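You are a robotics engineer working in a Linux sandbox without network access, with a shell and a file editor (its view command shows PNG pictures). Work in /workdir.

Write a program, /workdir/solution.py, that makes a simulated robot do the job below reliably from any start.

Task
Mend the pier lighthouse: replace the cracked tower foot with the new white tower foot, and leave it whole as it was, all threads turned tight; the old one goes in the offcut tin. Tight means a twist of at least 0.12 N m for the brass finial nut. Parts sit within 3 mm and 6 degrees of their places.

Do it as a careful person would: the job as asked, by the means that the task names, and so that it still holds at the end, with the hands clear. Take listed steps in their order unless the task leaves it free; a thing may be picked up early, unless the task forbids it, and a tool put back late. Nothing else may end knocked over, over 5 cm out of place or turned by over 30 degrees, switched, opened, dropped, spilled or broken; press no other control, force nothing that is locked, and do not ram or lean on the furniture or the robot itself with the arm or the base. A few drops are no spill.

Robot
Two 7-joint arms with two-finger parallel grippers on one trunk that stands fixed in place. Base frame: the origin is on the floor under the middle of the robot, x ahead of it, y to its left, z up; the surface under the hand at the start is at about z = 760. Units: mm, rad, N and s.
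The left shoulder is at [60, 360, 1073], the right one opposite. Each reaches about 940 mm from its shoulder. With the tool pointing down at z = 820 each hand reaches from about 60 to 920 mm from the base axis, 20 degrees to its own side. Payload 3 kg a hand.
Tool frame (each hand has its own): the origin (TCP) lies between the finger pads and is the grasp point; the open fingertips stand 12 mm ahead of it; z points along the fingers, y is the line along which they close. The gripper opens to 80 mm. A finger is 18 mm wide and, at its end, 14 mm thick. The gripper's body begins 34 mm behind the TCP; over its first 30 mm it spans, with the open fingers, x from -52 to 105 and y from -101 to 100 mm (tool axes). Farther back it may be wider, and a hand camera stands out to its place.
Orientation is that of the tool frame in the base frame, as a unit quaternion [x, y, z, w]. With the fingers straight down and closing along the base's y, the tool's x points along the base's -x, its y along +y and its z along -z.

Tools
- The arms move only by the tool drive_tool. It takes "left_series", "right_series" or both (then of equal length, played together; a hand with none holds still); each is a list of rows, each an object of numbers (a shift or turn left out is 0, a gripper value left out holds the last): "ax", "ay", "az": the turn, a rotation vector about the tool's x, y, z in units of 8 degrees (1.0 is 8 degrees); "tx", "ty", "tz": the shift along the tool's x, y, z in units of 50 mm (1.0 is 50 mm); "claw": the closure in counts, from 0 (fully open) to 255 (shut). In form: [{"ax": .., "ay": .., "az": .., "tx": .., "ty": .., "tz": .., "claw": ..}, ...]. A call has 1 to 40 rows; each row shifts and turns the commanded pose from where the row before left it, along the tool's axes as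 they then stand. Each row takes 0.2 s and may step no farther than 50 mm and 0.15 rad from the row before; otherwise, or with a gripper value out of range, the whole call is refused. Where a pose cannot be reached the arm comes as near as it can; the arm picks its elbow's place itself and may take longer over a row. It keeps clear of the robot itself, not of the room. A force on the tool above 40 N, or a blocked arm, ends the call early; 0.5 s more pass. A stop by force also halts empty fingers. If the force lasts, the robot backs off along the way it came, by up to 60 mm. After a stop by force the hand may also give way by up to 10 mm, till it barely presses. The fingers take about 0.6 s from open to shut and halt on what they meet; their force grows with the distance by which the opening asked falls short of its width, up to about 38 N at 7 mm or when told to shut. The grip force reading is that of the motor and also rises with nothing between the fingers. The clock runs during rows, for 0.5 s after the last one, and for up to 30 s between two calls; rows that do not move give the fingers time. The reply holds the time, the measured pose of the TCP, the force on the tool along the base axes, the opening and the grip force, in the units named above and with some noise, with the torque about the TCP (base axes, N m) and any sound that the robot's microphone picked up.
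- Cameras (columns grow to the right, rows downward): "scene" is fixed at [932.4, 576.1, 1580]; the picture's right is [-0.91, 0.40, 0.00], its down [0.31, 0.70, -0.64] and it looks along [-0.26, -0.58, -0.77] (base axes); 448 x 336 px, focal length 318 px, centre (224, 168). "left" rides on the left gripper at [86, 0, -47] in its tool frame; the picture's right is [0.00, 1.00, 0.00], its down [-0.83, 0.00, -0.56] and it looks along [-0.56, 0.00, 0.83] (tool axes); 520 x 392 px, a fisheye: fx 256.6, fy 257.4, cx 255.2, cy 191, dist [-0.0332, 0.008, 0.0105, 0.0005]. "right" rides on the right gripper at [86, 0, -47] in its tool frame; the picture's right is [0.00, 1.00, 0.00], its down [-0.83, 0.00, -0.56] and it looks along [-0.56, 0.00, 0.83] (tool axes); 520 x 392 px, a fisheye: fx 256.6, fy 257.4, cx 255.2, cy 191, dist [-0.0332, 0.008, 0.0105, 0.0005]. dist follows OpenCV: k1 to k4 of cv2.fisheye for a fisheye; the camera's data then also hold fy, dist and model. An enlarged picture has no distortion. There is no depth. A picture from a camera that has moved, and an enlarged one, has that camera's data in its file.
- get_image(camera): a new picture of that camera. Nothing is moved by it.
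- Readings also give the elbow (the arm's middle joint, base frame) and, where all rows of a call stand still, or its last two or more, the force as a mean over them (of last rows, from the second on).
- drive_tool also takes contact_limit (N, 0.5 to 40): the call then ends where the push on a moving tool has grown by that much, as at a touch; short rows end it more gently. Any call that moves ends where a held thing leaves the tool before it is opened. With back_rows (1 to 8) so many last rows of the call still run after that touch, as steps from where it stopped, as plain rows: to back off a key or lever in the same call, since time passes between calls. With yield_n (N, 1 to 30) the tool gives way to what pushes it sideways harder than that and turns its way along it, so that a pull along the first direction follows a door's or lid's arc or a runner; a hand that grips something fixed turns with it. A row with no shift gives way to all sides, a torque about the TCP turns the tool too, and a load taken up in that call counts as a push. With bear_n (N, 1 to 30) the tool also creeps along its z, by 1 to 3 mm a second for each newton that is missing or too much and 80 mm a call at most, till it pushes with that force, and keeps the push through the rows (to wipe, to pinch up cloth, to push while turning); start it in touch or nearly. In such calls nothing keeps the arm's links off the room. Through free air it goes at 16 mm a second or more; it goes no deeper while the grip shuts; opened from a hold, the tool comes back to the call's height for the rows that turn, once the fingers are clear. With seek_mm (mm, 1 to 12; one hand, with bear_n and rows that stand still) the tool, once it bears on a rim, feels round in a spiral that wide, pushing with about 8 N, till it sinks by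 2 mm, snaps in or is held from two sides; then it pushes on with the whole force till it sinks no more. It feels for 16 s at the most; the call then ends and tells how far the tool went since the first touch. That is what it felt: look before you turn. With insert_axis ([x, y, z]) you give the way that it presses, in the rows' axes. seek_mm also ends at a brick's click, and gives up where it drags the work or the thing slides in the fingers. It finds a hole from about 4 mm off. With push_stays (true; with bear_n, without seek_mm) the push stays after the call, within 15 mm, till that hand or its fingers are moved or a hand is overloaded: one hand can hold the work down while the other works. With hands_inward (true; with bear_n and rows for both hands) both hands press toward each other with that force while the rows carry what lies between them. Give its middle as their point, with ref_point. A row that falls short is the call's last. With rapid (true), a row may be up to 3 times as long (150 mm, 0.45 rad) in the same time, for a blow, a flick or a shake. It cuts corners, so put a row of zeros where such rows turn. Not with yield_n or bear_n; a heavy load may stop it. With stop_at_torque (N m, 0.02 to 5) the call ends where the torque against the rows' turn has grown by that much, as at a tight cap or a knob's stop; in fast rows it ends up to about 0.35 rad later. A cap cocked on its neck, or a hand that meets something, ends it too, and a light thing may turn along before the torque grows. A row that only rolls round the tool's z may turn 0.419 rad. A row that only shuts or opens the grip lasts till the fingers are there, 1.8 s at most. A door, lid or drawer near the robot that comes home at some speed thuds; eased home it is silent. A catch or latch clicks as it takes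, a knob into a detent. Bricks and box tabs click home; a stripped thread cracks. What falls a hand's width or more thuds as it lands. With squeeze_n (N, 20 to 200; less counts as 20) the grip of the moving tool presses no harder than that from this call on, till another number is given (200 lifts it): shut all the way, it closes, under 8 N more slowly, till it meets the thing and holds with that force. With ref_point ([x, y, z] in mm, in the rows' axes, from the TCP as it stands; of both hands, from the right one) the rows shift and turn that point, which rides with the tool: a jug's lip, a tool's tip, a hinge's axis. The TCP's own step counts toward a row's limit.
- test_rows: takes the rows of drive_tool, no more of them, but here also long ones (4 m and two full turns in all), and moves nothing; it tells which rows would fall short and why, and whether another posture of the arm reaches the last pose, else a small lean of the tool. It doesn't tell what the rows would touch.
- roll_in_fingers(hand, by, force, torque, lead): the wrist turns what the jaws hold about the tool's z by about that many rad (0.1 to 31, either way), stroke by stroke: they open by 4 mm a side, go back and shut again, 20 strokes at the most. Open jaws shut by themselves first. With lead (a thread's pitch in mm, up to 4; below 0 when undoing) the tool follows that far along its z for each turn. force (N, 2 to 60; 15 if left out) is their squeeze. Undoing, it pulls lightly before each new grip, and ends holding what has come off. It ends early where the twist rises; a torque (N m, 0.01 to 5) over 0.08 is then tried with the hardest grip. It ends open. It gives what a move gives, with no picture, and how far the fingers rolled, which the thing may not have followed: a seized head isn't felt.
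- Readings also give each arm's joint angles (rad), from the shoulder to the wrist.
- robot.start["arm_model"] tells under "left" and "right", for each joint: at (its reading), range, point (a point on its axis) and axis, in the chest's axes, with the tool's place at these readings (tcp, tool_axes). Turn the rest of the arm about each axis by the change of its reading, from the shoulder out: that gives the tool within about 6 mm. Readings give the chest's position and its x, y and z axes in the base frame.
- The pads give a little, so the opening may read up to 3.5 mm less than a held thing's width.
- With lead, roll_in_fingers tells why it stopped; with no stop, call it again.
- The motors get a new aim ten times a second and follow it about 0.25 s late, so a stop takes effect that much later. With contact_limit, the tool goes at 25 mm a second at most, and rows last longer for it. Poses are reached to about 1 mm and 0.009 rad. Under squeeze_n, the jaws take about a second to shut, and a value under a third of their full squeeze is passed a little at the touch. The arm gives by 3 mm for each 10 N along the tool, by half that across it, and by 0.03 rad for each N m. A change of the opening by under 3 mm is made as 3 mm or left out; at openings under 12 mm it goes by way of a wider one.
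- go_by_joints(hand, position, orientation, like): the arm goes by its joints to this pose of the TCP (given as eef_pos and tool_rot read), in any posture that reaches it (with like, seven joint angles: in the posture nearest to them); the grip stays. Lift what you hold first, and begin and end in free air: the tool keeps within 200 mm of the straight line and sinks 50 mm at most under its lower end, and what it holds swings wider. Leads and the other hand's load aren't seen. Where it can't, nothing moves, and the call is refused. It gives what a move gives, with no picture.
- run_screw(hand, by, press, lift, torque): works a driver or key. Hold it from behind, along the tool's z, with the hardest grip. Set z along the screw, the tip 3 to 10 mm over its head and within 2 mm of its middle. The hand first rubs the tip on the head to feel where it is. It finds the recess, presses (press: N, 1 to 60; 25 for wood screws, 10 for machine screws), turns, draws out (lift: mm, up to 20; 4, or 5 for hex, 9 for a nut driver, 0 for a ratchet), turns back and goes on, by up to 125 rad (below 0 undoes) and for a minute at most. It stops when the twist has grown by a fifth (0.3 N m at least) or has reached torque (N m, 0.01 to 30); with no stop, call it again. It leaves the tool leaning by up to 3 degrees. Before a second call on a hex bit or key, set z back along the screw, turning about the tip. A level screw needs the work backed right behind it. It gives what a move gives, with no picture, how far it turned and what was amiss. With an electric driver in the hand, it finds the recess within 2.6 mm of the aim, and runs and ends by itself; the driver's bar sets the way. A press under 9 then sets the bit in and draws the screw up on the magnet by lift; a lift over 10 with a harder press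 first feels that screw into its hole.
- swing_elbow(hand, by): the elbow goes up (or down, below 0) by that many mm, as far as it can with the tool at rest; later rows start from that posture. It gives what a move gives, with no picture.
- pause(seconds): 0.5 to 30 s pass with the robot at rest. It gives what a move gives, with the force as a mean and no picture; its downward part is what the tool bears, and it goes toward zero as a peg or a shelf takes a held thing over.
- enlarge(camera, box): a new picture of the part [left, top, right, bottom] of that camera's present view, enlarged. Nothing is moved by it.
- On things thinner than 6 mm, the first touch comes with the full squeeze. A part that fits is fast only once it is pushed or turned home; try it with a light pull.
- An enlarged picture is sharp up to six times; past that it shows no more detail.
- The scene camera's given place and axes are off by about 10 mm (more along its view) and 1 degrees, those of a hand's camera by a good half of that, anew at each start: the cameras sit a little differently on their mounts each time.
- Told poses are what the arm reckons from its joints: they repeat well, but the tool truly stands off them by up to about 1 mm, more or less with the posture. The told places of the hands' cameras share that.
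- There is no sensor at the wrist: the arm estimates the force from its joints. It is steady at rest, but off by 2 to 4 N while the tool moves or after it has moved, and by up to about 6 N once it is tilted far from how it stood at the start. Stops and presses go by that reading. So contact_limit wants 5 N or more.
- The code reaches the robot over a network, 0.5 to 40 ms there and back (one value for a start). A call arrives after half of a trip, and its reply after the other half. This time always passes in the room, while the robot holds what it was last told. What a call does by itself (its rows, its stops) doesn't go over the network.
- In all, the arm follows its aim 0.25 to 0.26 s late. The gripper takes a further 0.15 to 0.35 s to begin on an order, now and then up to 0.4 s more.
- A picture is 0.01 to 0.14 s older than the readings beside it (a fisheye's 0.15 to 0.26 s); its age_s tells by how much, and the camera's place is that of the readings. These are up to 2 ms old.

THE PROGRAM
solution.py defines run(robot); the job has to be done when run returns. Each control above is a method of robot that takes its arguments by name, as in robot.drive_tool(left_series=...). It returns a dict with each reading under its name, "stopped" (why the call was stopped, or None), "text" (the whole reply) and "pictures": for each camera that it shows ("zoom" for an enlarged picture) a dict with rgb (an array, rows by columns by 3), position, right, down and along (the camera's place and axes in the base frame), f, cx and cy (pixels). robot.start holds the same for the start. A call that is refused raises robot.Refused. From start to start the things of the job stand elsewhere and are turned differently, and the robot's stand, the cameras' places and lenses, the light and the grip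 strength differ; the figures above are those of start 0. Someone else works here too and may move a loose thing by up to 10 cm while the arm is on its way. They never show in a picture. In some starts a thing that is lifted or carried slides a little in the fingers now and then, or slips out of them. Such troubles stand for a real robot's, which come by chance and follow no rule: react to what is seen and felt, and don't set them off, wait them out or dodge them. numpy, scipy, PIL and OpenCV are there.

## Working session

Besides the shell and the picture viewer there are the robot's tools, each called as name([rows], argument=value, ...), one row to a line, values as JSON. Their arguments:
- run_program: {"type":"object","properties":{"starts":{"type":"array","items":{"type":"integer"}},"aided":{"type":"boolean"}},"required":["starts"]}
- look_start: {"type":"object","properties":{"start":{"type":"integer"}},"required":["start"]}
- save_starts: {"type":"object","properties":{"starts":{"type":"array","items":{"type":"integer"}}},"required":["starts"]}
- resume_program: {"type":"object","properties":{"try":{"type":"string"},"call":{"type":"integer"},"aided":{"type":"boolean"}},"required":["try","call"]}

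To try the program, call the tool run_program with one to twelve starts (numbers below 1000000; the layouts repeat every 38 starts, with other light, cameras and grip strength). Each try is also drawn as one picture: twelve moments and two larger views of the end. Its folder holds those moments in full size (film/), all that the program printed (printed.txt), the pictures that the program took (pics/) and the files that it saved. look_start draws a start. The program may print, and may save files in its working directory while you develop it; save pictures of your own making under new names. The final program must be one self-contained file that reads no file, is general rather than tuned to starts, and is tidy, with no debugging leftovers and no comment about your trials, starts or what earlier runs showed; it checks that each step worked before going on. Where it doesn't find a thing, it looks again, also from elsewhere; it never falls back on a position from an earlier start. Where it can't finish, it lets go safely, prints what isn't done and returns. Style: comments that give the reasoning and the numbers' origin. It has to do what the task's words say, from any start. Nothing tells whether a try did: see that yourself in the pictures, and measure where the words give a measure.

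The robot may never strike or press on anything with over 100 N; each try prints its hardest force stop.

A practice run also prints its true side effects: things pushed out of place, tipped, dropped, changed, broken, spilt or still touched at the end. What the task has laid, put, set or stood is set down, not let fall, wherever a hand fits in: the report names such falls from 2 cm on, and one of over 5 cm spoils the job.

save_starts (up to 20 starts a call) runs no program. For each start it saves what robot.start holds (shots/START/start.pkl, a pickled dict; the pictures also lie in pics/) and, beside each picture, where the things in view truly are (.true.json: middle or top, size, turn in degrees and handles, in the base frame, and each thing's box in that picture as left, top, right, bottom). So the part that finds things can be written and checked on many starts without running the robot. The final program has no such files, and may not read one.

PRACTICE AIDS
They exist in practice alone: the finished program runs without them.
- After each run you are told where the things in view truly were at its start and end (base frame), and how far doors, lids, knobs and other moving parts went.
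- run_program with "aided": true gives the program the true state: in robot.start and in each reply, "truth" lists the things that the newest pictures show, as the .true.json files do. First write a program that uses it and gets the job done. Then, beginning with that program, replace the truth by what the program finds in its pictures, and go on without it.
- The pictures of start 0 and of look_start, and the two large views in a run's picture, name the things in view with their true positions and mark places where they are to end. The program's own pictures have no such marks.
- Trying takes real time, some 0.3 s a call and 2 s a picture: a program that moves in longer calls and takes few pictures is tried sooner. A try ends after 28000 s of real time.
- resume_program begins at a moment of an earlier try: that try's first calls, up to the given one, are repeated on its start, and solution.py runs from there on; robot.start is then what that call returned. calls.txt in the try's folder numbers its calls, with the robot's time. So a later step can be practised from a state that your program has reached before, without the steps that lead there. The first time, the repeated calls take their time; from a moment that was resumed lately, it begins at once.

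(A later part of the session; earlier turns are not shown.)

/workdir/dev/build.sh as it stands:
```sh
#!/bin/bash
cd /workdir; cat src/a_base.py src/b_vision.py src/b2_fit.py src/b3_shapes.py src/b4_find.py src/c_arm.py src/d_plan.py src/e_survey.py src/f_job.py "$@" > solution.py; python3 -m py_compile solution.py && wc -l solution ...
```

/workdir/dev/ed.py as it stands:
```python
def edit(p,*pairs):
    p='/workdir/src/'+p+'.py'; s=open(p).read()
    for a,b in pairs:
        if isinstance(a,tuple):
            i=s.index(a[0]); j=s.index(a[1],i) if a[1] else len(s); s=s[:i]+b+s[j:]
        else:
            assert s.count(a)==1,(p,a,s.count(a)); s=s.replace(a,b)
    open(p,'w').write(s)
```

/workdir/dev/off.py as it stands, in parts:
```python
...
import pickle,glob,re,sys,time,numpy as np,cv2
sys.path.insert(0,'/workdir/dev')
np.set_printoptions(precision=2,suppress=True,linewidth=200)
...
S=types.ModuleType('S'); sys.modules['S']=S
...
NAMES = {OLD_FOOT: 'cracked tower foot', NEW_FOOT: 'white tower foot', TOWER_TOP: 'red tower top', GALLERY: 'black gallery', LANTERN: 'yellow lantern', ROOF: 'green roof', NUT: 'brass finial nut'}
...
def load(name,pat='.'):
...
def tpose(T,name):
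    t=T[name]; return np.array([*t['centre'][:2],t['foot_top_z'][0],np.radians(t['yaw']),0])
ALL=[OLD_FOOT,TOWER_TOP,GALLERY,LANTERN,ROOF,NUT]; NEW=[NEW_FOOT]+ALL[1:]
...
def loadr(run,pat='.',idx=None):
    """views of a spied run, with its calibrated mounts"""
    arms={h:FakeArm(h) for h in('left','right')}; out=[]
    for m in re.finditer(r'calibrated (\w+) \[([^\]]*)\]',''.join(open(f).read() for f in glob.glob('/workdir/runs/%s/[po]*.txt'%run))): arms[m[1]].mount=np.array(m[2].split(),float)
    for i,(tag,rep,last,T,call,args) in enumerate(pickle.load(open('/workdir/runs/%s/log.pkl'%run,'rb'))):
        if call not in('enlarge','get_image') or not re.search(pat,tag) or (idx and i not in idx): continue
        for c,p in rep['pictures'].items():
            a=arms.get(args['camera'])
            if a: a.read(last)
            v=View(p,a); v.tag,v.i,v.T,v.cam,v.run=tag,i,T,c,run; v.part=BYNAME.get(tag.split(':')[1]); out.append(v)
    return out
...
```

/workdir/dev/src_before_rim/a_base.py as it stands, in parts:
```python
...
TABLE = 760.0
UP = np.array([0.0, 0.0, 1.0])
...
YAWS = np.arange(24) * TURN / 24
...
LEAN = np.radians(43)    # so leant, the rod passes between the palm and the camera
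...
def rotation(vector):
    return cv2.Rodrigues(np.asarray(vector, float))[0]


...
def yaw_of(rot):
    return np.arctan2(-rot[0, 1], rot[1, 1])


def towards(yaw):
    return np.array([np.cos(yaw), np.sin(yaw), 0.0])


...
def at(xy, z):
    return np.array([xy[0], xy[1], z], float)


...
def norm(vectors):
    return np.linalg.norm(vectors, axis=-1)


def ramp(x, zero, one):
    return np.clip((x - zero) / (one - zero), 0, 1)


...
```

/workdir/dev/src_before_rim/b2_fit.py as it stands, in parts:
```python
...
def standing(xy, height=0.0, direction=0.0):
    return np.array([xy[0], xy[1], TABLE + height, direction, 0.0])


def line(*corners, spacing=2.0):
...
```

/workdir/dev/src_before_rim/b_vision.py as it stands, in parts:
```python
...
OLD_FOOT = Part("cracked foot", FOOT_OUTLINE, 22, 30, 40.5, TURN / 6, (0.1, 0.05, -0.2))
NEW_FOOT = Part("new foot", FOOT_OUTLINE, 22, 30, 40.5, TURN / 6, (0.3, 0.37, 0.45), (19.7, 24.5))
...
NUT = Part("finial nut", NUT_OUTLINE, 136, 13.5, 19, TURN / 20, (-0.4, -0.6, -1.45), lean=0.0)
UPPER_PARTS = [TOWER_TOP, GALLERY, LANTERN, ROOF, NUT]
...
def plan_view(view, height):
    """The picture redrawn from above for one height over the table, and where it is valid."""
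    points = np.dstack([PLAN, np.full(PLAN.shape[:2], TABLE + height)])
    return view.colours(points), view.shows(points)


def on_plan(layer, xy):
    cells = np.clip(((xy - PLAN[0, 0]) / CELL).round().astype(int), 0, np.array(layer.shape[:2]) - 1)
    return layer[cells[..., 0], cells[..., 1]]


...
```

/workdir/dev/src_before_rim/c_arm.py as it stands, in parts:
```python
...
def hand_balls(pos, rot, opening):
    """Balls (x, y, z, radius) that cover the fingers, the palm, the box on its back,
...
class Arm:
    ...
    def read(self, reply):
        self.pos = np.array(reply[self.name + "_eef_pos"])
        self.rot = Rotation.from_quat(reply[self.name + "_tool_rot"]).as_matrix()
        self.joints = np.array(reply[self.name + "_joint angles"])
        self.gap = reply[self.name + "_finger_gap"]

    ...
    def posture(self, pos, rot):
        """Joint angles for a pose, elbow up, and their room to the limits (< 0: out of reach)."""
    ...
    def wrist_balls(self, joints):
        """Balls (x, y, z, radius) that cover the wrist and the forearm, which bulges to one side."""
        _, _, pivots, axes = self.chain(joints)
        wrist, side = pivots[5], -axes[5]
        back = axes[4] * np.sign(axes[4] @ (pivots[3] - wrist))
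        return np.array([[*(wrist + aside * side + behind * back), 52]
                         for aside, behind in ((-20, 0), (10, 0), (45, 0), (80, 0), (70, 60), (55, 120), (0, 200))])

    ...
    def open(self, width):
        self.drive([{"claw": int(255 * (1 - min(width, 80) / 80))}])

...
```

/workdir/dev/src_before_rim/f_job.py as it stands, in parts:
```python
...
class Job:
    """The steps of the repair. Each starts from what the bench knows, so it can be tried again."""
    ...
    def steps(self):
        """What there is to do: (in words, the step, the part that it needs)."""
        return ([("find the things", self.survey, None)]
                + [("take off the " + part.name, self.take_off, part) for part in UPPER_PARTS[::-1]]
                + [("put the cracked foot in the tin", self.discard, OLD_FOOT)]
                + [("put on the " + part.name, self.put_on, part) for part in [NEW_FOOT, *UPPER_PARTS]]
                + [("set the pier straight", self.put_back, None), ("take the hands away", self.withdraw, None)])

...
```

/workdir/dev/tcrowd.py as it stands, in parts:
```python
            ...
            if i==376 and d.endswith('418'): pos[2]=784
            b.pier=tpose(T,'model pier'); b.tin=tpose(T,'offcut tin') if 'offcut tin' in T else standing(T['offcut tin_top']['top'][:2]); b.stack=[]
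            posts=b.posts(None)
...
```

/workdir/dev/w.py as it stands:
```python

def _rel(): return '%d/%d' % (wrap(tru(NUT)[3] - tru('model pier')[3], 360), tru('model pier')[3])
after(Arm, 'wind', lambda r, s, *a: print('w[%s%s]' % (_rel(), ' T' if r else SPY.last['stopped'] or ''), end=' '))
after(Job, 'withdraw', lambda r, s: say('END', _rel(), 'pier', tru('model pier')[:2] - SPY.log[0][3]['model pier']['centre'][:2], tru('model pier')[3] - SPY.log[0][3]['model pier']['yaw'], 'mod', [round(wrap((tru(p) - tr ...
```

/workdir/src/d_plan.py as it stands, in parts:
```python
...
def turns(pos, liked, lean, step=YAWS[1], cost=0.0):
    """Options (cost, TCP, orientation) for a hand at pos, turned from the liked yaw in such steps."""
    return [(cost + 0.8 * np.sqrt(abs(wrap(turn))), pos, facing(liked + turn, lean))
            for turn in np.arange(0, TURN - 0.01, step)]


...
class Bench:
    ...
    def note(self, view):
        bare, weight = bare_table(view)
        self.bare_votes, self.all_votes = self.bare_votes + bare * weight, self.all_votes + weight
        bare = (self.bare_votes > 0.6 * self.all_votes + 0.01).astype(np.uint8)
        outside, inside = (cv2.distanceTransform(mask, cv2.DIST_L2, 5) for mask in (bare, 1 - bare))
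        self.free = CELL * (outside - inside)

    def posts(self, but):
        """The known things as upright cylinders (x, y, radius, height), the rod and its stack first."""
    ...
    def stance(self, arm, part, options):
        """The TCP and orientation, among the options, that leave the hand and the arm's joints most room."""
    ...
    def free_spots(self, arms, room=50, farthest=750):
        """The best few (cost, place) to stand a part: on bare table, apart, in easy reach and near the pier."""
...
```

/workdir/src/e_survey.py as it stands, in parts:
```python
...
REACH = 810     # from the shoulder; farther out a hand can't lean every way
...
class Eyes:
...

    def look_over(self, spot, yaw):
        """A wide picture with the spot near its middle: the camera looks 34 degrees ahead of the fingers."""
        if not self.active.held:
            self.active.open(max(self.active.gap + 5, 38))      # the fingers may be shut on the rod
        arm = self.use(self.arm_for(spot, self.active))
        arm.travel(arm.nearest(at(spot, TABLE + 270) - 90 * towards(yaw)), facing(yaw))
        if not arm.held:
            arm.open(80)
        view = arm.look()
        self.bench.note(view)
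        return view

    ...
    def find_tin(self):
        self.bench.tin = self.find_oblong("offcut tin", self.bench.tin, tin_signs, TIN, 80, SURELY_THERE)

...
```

```bash
cd /workdir && cat > dev/plansim.py <<'E'
import sys; sys.path.insert(0,'/workdir/dev')
from off import *
import multiprocessing as mp
O=types.ModuleType('O'); O.__dict__.update(S.__dict__); exec(open('/workdir/dev/src_before_rim/d_plan.py').read(),O.__dict__)
class Rb: pass
def boxes(T):
    out=[]
    for n,t in T.items():
        if 'centre' in t and 'size' in t and 'foot_top_z' in t and n not in [*NAMES.values(),'model pier','offcut tin'] and t['foot_top_z'][1]>762 and t['foot_top_z'][0]>750:
            out.append((n,np.array([*t['centre'][:2],760]),np.array([t['size'][0]/2,t['size'][1]/2,85 if 'carrier' in n else t['foot_top_z'][1]-760]),rotation(np.radians(t.get('yaw',0))*UP)))
    return out
def one(r):
    L=pickle.load(open('/workdir/runs/%s/log.pkl'%r,'rb')); rb=Rb(); rb.start=L[0][1]; job=Job(rb); B=boxes(L[-1][3])
    k=[i for i,l in enumerate(L) if l[0].startswith('take_off')][0]; T=L[k][3]; V=job.first_views+[v for v in loadr(r,'look_over') if v.i<k]; res=[]
    for cls in (O.Bench,Bench):
        b=cls(); [b.note(v) for v in V]; b.pier,b.tin=tpose(T,'model pier'),tpose(T,'offcut tin'); b.places[NEW_FOOT]=tpose(T,NAMES[NEW_FOOT]); arm=job.arms[0]; rec=[]; t0=time.process_time()
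        def st(part,opts):
            pos,rot=b.stance(arm,part,opts); j,room=arm.posture(pos,rot); balls=np.vstack([hand_balls(pos,rot,part.width+14),arm.wrist_balls(j)])
            d=min(((norm(np.maximum(abs((balls[:,:3]-c)@R)-h,0))-balls[:,3]).min(),n) for n,c,h,R in B)
            P=b.posts(part)[2*(norm(pos[:2]-b.pier[:2])<10):]; kn=(np.hypot(np.maximum(norm(balls[:,None,:2]-P[:,:2])-P[:,2],0),np.maximum(balls[:,2:3]-TABLE-P[:,3],0))-balls[:,3:]).min()
            rec.append((d[0],kn,room,d[1][:14]+'/'+part.name[:5])); return pos,rot
        yaw=0
        for part in UPPER_PARTS[::-1]:
            _,rot=st(part,turns(at(b.pier,TABLE+part.seat+part.grip),yaw,part.lean)); yaw=yaw_of(rot) if part is not NUT else yaw
            pos,_=st(part,[o for c,s in b.free_spots([arm]) for o in turns(at(s,TABLE+part.grip),yaw_of(rot),part.lean,cost=c)]); b.places[part]=standing(pos)
        if norm(b.tin[:2]-arm.shoulder[:2])<REACH: st(OLD_FOOT,turns(at(b.tin,TABLE+30),b.tin[3]+np.pi/2,LEAN))
        else: st(OLD_FOOT,[o for c,s in b.free_spots(job.arms,80) for o in turns(at(s,TABLE+30),yaw,LEAN,cost=c)])
        for part in [NEW_FOOT,*UPPER_PARTS]:
            st(part,[o for lean in (0.0,LEAN/2,LEAN) for o in turns(at(b.places[part],TABLE+part.grip),yaw,lean,cost=6*(lean!=part.lean))]); del b.places[part]
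        res.append('unk %3d %3d known %3d room %.2f %-20s %2ds'%(*sorted(x[0] for x in rec)[0:3:2],min(x[1] for x in rec),min(x[2] for x in rec),min(rec)[3],time.process_time()-t0))
    return '%2d %s | %s'%(int(r.split('start')[1])%38,*res)
runs={}
for f in sorted(glob.glob('/workdir/runs/02[3-9]_*/log.pkl')+glob.glob('/workdir/runs/03[0-7]_*/log.pkl')):
    r=f.split('/')[3]; s=int(r.split('start')[1]); runs[(s%38, s if s%38 in (0,17,37) else 0)]=r
sel=[r for k,r in sorted(runs.items()) if len(sys.argv)<2 or k[0] in (0,17,37)]
def safe(r):
    try: return one(r)
    except Exception as e: return r+' '+repr(e)[:80]
with mp.Pool(2) as p:
    for l in p.imap(safe,sel): print(l,flush=True)
E
export OMP_NUM_THREADS=1 OPENBLAS_NUM_THREADS=1; timeout 570 python3 dev/plansim.py
```

```text
 0 unk  -5   9 known  14 room 0.39 model aircraft/lante  4s | unk   8   8 known   9 room 0.39 aircraft sprue/roof   8s
 0 unk -10   1 known  12 room 0.39 model aircraft/finia  2s | unk  -7  19 known  12 room 0.37 model aircraft/finia  8s
 0 unk -11  18 known  12 room 0.37 model aircraft/finia  5s | unk -12  -8 known  12 room 0.39 model aircraft/red t 10s
 0 unk -11  19 known  14 room 0.39 model aircraft/finia  2s | unk   8  19 known  12 room 0.39 tug hull/galle        5s
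 0 unk -11  -4 known  18 room 0.39 model submarin/crack  5s | unk  12  16 known  12 room 0.39 model aircraft/roof   9s
 1 unk  -3  20 known  14 room 0.47 dusting brush/crack   1s | unk  -3  26 known  14 room 0.47 dusting brush/crack   3s
 2 unk  18  29 known  12 room 0.41 spare runner/roof     2s | unk  28  31 known  10 room 0.41 frigate hull/roof     4s
 3 unk  18  30 known  10 room 0.53 spare runner/galle    1s | unk  18  50 known  10 room 0.53 spare runner/galle    3s
 4 unk   9  24 known  14 room 0.63 frigate hull/new f    1s | unk   9  24 known  10 room 0.63 frigate hull/new f    3s
 5 unk  15  18 known  14 room 0.52 frigate hull/new f    1s | unk  15  18 known  10 room 0.52 frigate hull/new f    4s
 6 unk  -3  14 known  14 room 0.57 dusting brush/crack   2s | unk  -3  21 known  12 room 0.57 dusting brush/crack   3s
 7 unk  21  24 known  14 room 0.49 spare runner/roof     2s | unk  25  34 known  10 room 0.49 frigate hull/lante    4s
 8 unk  -3  18 known   8 room 0.57 dusting brush/crack   1s | unk  -3  42 known   8 room 0.57 dusting brush/crack   3s
 9 unk  -1  19 known  14 room 0.52 aircraft sprue/galle  2s | unk  18  24 known  10 room 0.51 spare runner/roof     3s
10 unk  27  32 known  14 room 0.24 frigate hull/galle    2s | unk  27  31 known  10 room 0.24 frigate hull/galle    4s
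11 unk  -3  12 known  14 room 0.47 dusting brush/crack   2s | unk   4  18 known   4 room 0.54 frigate hull/new f    3s
12 unk  13  18 known  14 room 0.44 cork sanding b/galle  2s | unk  19  29 known  10 room 0.44 cork sanding b/red t  4s
13 unk  18  29 known  14 room 0.61 spare runner/galle    1s | unk  18  36 known  10 room 0.46 frigate hull/lante    3s
14 unk  28  38 known  14 room 0.34 spare runner/finia    2s | unk  38  44 known  10 room 0.34 spare runner/roof     3s
15 unk  13  32 known  13 room 0.48 cork sanding b/roof   3s | unk  30  36 known  10 room 0.48 destroyer hull/new f  4s
16 unk  -3  26 known  12 room 0.47 dusting brush/crack   1s | unk  -3  25 known  14 room 0.47 dusting brush/crack   3s
17 unk   7   9 known  12 room 0.35 model aircraft/lante  2s | unk   6  10 known   4 room 0.35 model aircraft/lante  8s
17 unk   8  10 known  12 room 0.35 wooden display/lante  2s | unk   9  10 known  12 room 0.35 model aircraft/galle  7s
17 unk  -5   5 known  18 room 0.34 model aircraft/roof   2s | unk   8  22 known  14 room 0.34 model aircraft/roof   5s
17 unk -10   8 known  15 room 0.34 model aircraft/roof   3s | unk  -9   0 known  10 room 0.34 model aircraft/lante  7s
17 unk -12  14 known   9 room 0.34 model aircraft/lante  2s | unk  -4  -2 known  12 room 0.33 model aircraft/roof   7s
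18 unk  -3  22 known  12 room 0.57 dusting brush/crack   2s | unk  -3  24 known  12 room 0.57 dusting brush/crack   3s
19 unk  29  34 known  13 room 0.53 frigate hull/new f    2s | unk  24  28 known  10 room 0.60 spare runner/red t    3s
20 unk  -3  16 known  14 room 0.47 dusting brush/crack   1s | unk  -3  18 known  14 room 0.47 dusting brush/crack   3s
21 unk  18  19 known  14 room 0.42 spare runner/roof     1s | unk  34  36 known  10 room 0.42 spare runner/roof     4s
22 unk  -3  12 known  12 room 0.49 dusting brush/crack   3s | unk  -3  26 known  12 room 0.49 dusting brush/crack   4s
23 unk  12  18 known  14 room 0.60 frigate hull/new f    1s | unk  16  24 known  10 room 0.55 frigate hull/new f    4s
24 unk  -3  18 known  13 room 0.57 dusting brush/crack   3s | unk  -3  22 known  13 room 0.57 dusting brush/crack   4s
25 unk  -3  35 known  14 room 0.35 dusting brush/crack   2s | unk  -3  35 known  14 room 0.35 dusting brush/crack   3s
26 unk  42  43 known  13 room 0.59 spare runner/roof     3s | unk  20  32 known  10 room 0.63 cork sanding b/red t  4s
27 unk  20  24 known  10 room 0.19 frigate hull/new f    2s | unk  24  31 known  10 room 0.19 spare runner/galle    4s
28 unk   1  19 known  12 room 0.66 frigate hull/new f    2s | unk  13  21 known   9 room 0.55 frigate hull/new f    4s
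29 unk  -3  18 known  14 room 0.57 dusting brush/crack   2s | unk  -3  34 known  14 room 0.57 dusting brush/crack   4s
30 unk  19  26 known  14 room 0.57 cork sanding b/red t  2s | unk  11  36 known  13 room 0.50 frigate hull/new f    3s
31 unk  17  18 known  10 room 0.48 frigate hull/new f    1s | unk  17  24 known  10 room 0.48 frigate hull/new f    3s
32 unk  23  39 known  14 room 0.51 destroyer hull/new f  2s | unk  23  33 known  10 room 0.64 destroyer hull/new f  4s
33 unk  -3  24 known  12 room 0.57 dusting brush/crack   2s | unk  -3  39 known  13 room 0.57 dusting brush/crack   3s
35 unk  14  24 known  10 room 0.26 frigate hull/new f    2s | unk  14  33 known  10 room 0.26 frigate hull/new f    4s
37 unk  -1  10 known   9 room 0.09 aircraft sprue/red t  2s | unk   8   9 known  13 room 0.09 destroyer hull/red t  6s
37 unk   5  10 known  14 room 0.06 destroyer hull/lante  3s | unk   8  10 known  13 room 0.06 model aircraft/galle  6s
37 unk  -1   2 known   9 room 0.10 aircraft sprue/red t  3s | unk   1   4 known  13 room 0.10 model aircraft/galle  6s
37 unk   6   8 known  16 room 0.11 model aircraft/lante  2s | unk   4   8 known  13 room 0.11 model aircraft/galle  6s
37 unk   6  10 known   9 room 0.10 model aircraft/lante  3s | unk   7   9 known  13 room 0.10 destroyer hull/galle  6s
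37 unk   5   5 known  11 room 0.06 model aircraft/finia  4s | unk  -9   5 known   2 room 0.06 aircraft sprue/galle 12s
37 unk   5   6 known  18 room 0.06 model aircraft/lante  3s | unk   7   8 known  13 room 0.06 aircraft sprue/roof   6s
37 unk  -1  10 known   9 room 0.10 aircraft sprue/red t  3s | unk  -1   9 known   9 room 0.10 aircraft sprue/red t  6s
```

```bash
cd /workdir/dev && python3 - <<'E'
from ed import edit
edit('d_plan', ('(max(15 - room, 0) / 5) ** 2', '(max(15 - room, 0) / 5) ** 3'),
('''        keep_off = [(self.pier, 130), (self.tin, 130)]
''', '''        # The palm sweeps 100 mm round the part, so wide things, which may be tall, are given more room.
        widest = np.min([on_plan(self.free, spots + 120 * towards(yaw)[:2]) for yaw in YAWS], 0)
        cost += 2 * ramp(widest, -10, -60)
        keep_off = [(self.pier, 130), (self.tin, 130)]
'''))
E
cd ..; export OMP_NUM_THREADS=1 OPENBLAS_NUM_THREADS=1; timeout 570 python3 dev/plansim.py | cut -c1-3,60-
```

```text
 0  | unk   7   8 known  10 room 0.39 model aircraft/red t 10s
 0  | unk  -7  19 known  12 room 0.37 model aircraft/finia  8s
 0  | unk  -8  12 known  10 room 0.39 model aircraft/finia  9s
 0  | unk   8  19 known  12 room 0.39 tug hull/galle        7s
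 0  | unk   9  16 known  12 room 0.39 model aircraft/roof   8s
 1  | unk  -3  31 known  14 room 0.46 dusting brush/crack   3s
 2  | unk  23  35 known  10 room 0.41 cork sanding b/lante  3s
 3  | unk  24  25 known  10 room 0.53 spare runner/red t    4s
 4  | unk   9  32 known  10 room 0.49 frigate hull/new f    3s
 5  | unk  -1  15 known  10 room 0.52 aircraft sprue/galle  4s
 6  | unk  -2  14 known  10 room 0.39 dusting brush/crack   3s
 7  | unk  27  29 known  10 room 0.49 destroyer hull/galle  4s
 8  | unk  -3  38 known   8 room 0.52 dusting brush/crack   3s
 9  | unk  18  30 known  10 room 0.67 spare runner/roof     3s
10  | unk  32  36 known  10 room 0.24 frigate hull/red t    4s
11  | unk   4  29 known  10 room 0.54 frigate hull/new f    3s
12  | unk  19  29 known  10 room 0.44 aircraft sprue/lante  4s
13  | unk  28  38 known  10 room 0.46 spare runner/roof     3s
14  | unk  27  36 known  10 room 0.34 cork sanding b/roof   6s
15  | unk  19  30 known  10 room 0.48 aircraft sprue/galle  3s
16  | unk  -3  35 known  14 room 0.47 dusting brush/crack   3s
17  | unk   6  10 known  11 room 0.35 model aircraft/lante  5s
17  | unk   9  10 known  12 room 0.35 model aircraft/galle  7s
17  | unk   8  10 known  12 room 0.34 model aircraft/roof   6s
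17  | unk  -9   0 known  14 room 0.34 model aircraft/lante  5s
17  | unk  -4  -1 known  12 room 0.33 model aircraft/roof   8s
18  | unk  -3  42 known  12 room 0.57 dusting brush/crack   3s
19  | unk  28  47 known  10 room 0.61 frigate hull/new f    4s
20  | unk  -3  20 known  14 room 0.47 dusting brush/crack   4s
21  | unk  23  34 known  10 room 0.42 aircraft sprue/galle  5s
22  | unk  -3  48 known  12 room 0.59 dusting brush/crack   3s
23  | unk  16  36 known  10 room 0.60 frigate hull/new f    3s
24  | unk  -3  38 known  14 room 0.57 dusting brush/crack   4s
25  | unk  -3  45 known  14 room 0.35 dusting brush/crack   5s
26  | unk  28  30 known  10 room 0.58 tug hull/finia        3s
27  | unk  31  36 known  10 room 0.19 destroyer hull/new f  4s
28  | unk   6  35 known  10 room 0.61 frigate hull/new f    3s
29  | unk  -3  38 known  14 room 0.57 dusting brush/crack   5s
30  | unk   8  27 known  10 room 0.47 spare runner/galle    3s
31  | unk  17  36 known  10 room 0.48 frigate hull/new f    3s
32  | unk  21  23 known  10 room 0.52 tiny short-win/galle  3s
33  | unk  -3  38 known  12 room 0.50 dusting brush/crack   3s
35  | unk  14  34 known  10 room 0.26 frigate hull/new f    3s
37  | unk   7   9 known  13 room 0.09 destroyer hull/galle  5s
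37  | unk   8   9 known  11 room 0.06 model aircraft/red t  5s
37  | unk   4   9 known  11 room 0.10 model aircraft/galle  5s
37  | unk   4   8 known  13 room 0.11 model aircraft/galle  5s
37  | unk   9  12 known  11 room 0.10 aircraft sprue/roof   5s
37  | unk  -1  11 known  11 room 0.06 aircraft sprue/red t  8s
37  | unk   7   7 known  13 room 0.06 destroyer hull/galle  5s
37  | unk   9   9 known  11 room 0.10 aircraft sprue/roof   5s
```

```bash
cd /workdir && python3 - <<'E'
s=open('dev/plansim.py').read()
s=s.replace("for cls in (O.Bench,Bench):","for cls in (Bench,Bench)[:1]:").replace("; return pos,rot\n","; ST.append((pos,balls,d[0])); return pos,rot\n").replace("res=[]\n","res=[]; ST=[]\n")
s=s[:s.index("    return '%2d")]+'''    g=np.clip(30-2*b.free,0,170); im=cv2.applyColorMap((g*1.5).astype(np.uint8),cv2.COLORMAP_JET); P=lambda x:(int((x[1]+900)/2),int((x[0]-200)/2))
    im=(0.35*im+0.65*plan_view(V[0],0)[0][...,::-1]).astype(np.uint8)
    for pos,balls,d in ST:
        cv2.circle(im,P(pos),4,(0,0,0),-1); cv2.line(im,P(pos),P(balls[-8]),(0,0,0),1)
        if d<3:
            for x in balls[4:52:2]: cv2.circle(im,P(x),int(x[3]/2),(255,255,255),1)
    cv2.rectangle(im,P((378,-485)),P((552,77)),(0,255,0),1); cv2.putText(im,r,(60,60),0,.6,(255,255,255))
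    return im[40:400,50:550]
'''+s[s.index("runs={}"):s.index("def safe")]+'''
with mp.Pool(2) as p: ims=p.map(one,[sel[i] for i in (1,2,8,9)])
cv2.imwrite('/tmp/m2.png',np.vstack([np.hstack(ims[:2]),np.hstack(ims[2:])]))
'''
open('/tmp/ps2.py','w').write(s)
E
export OMP_NUM_THREADS=1 OPENBLAS_NUM_THREADS=1; python3 /tmp/ps2.py far
```

```text
(no output)
```

View /tmp/m2.png

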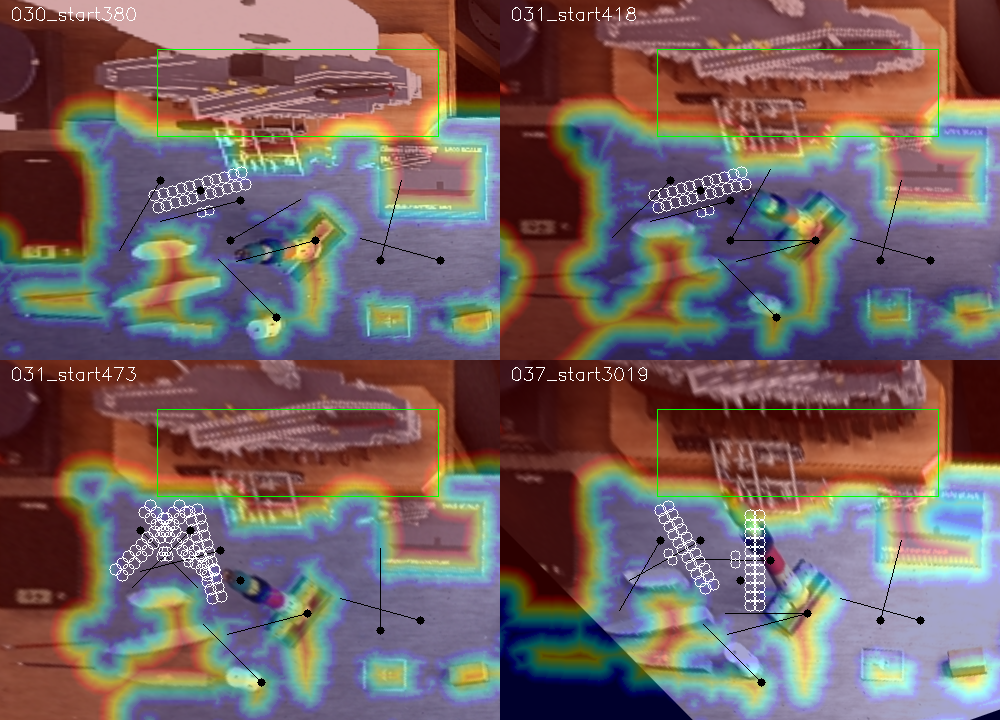

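```bash
cd /workdir; dev/build.sh dev/spy.py dev/w.py
```

```text
1458 solution.py
```

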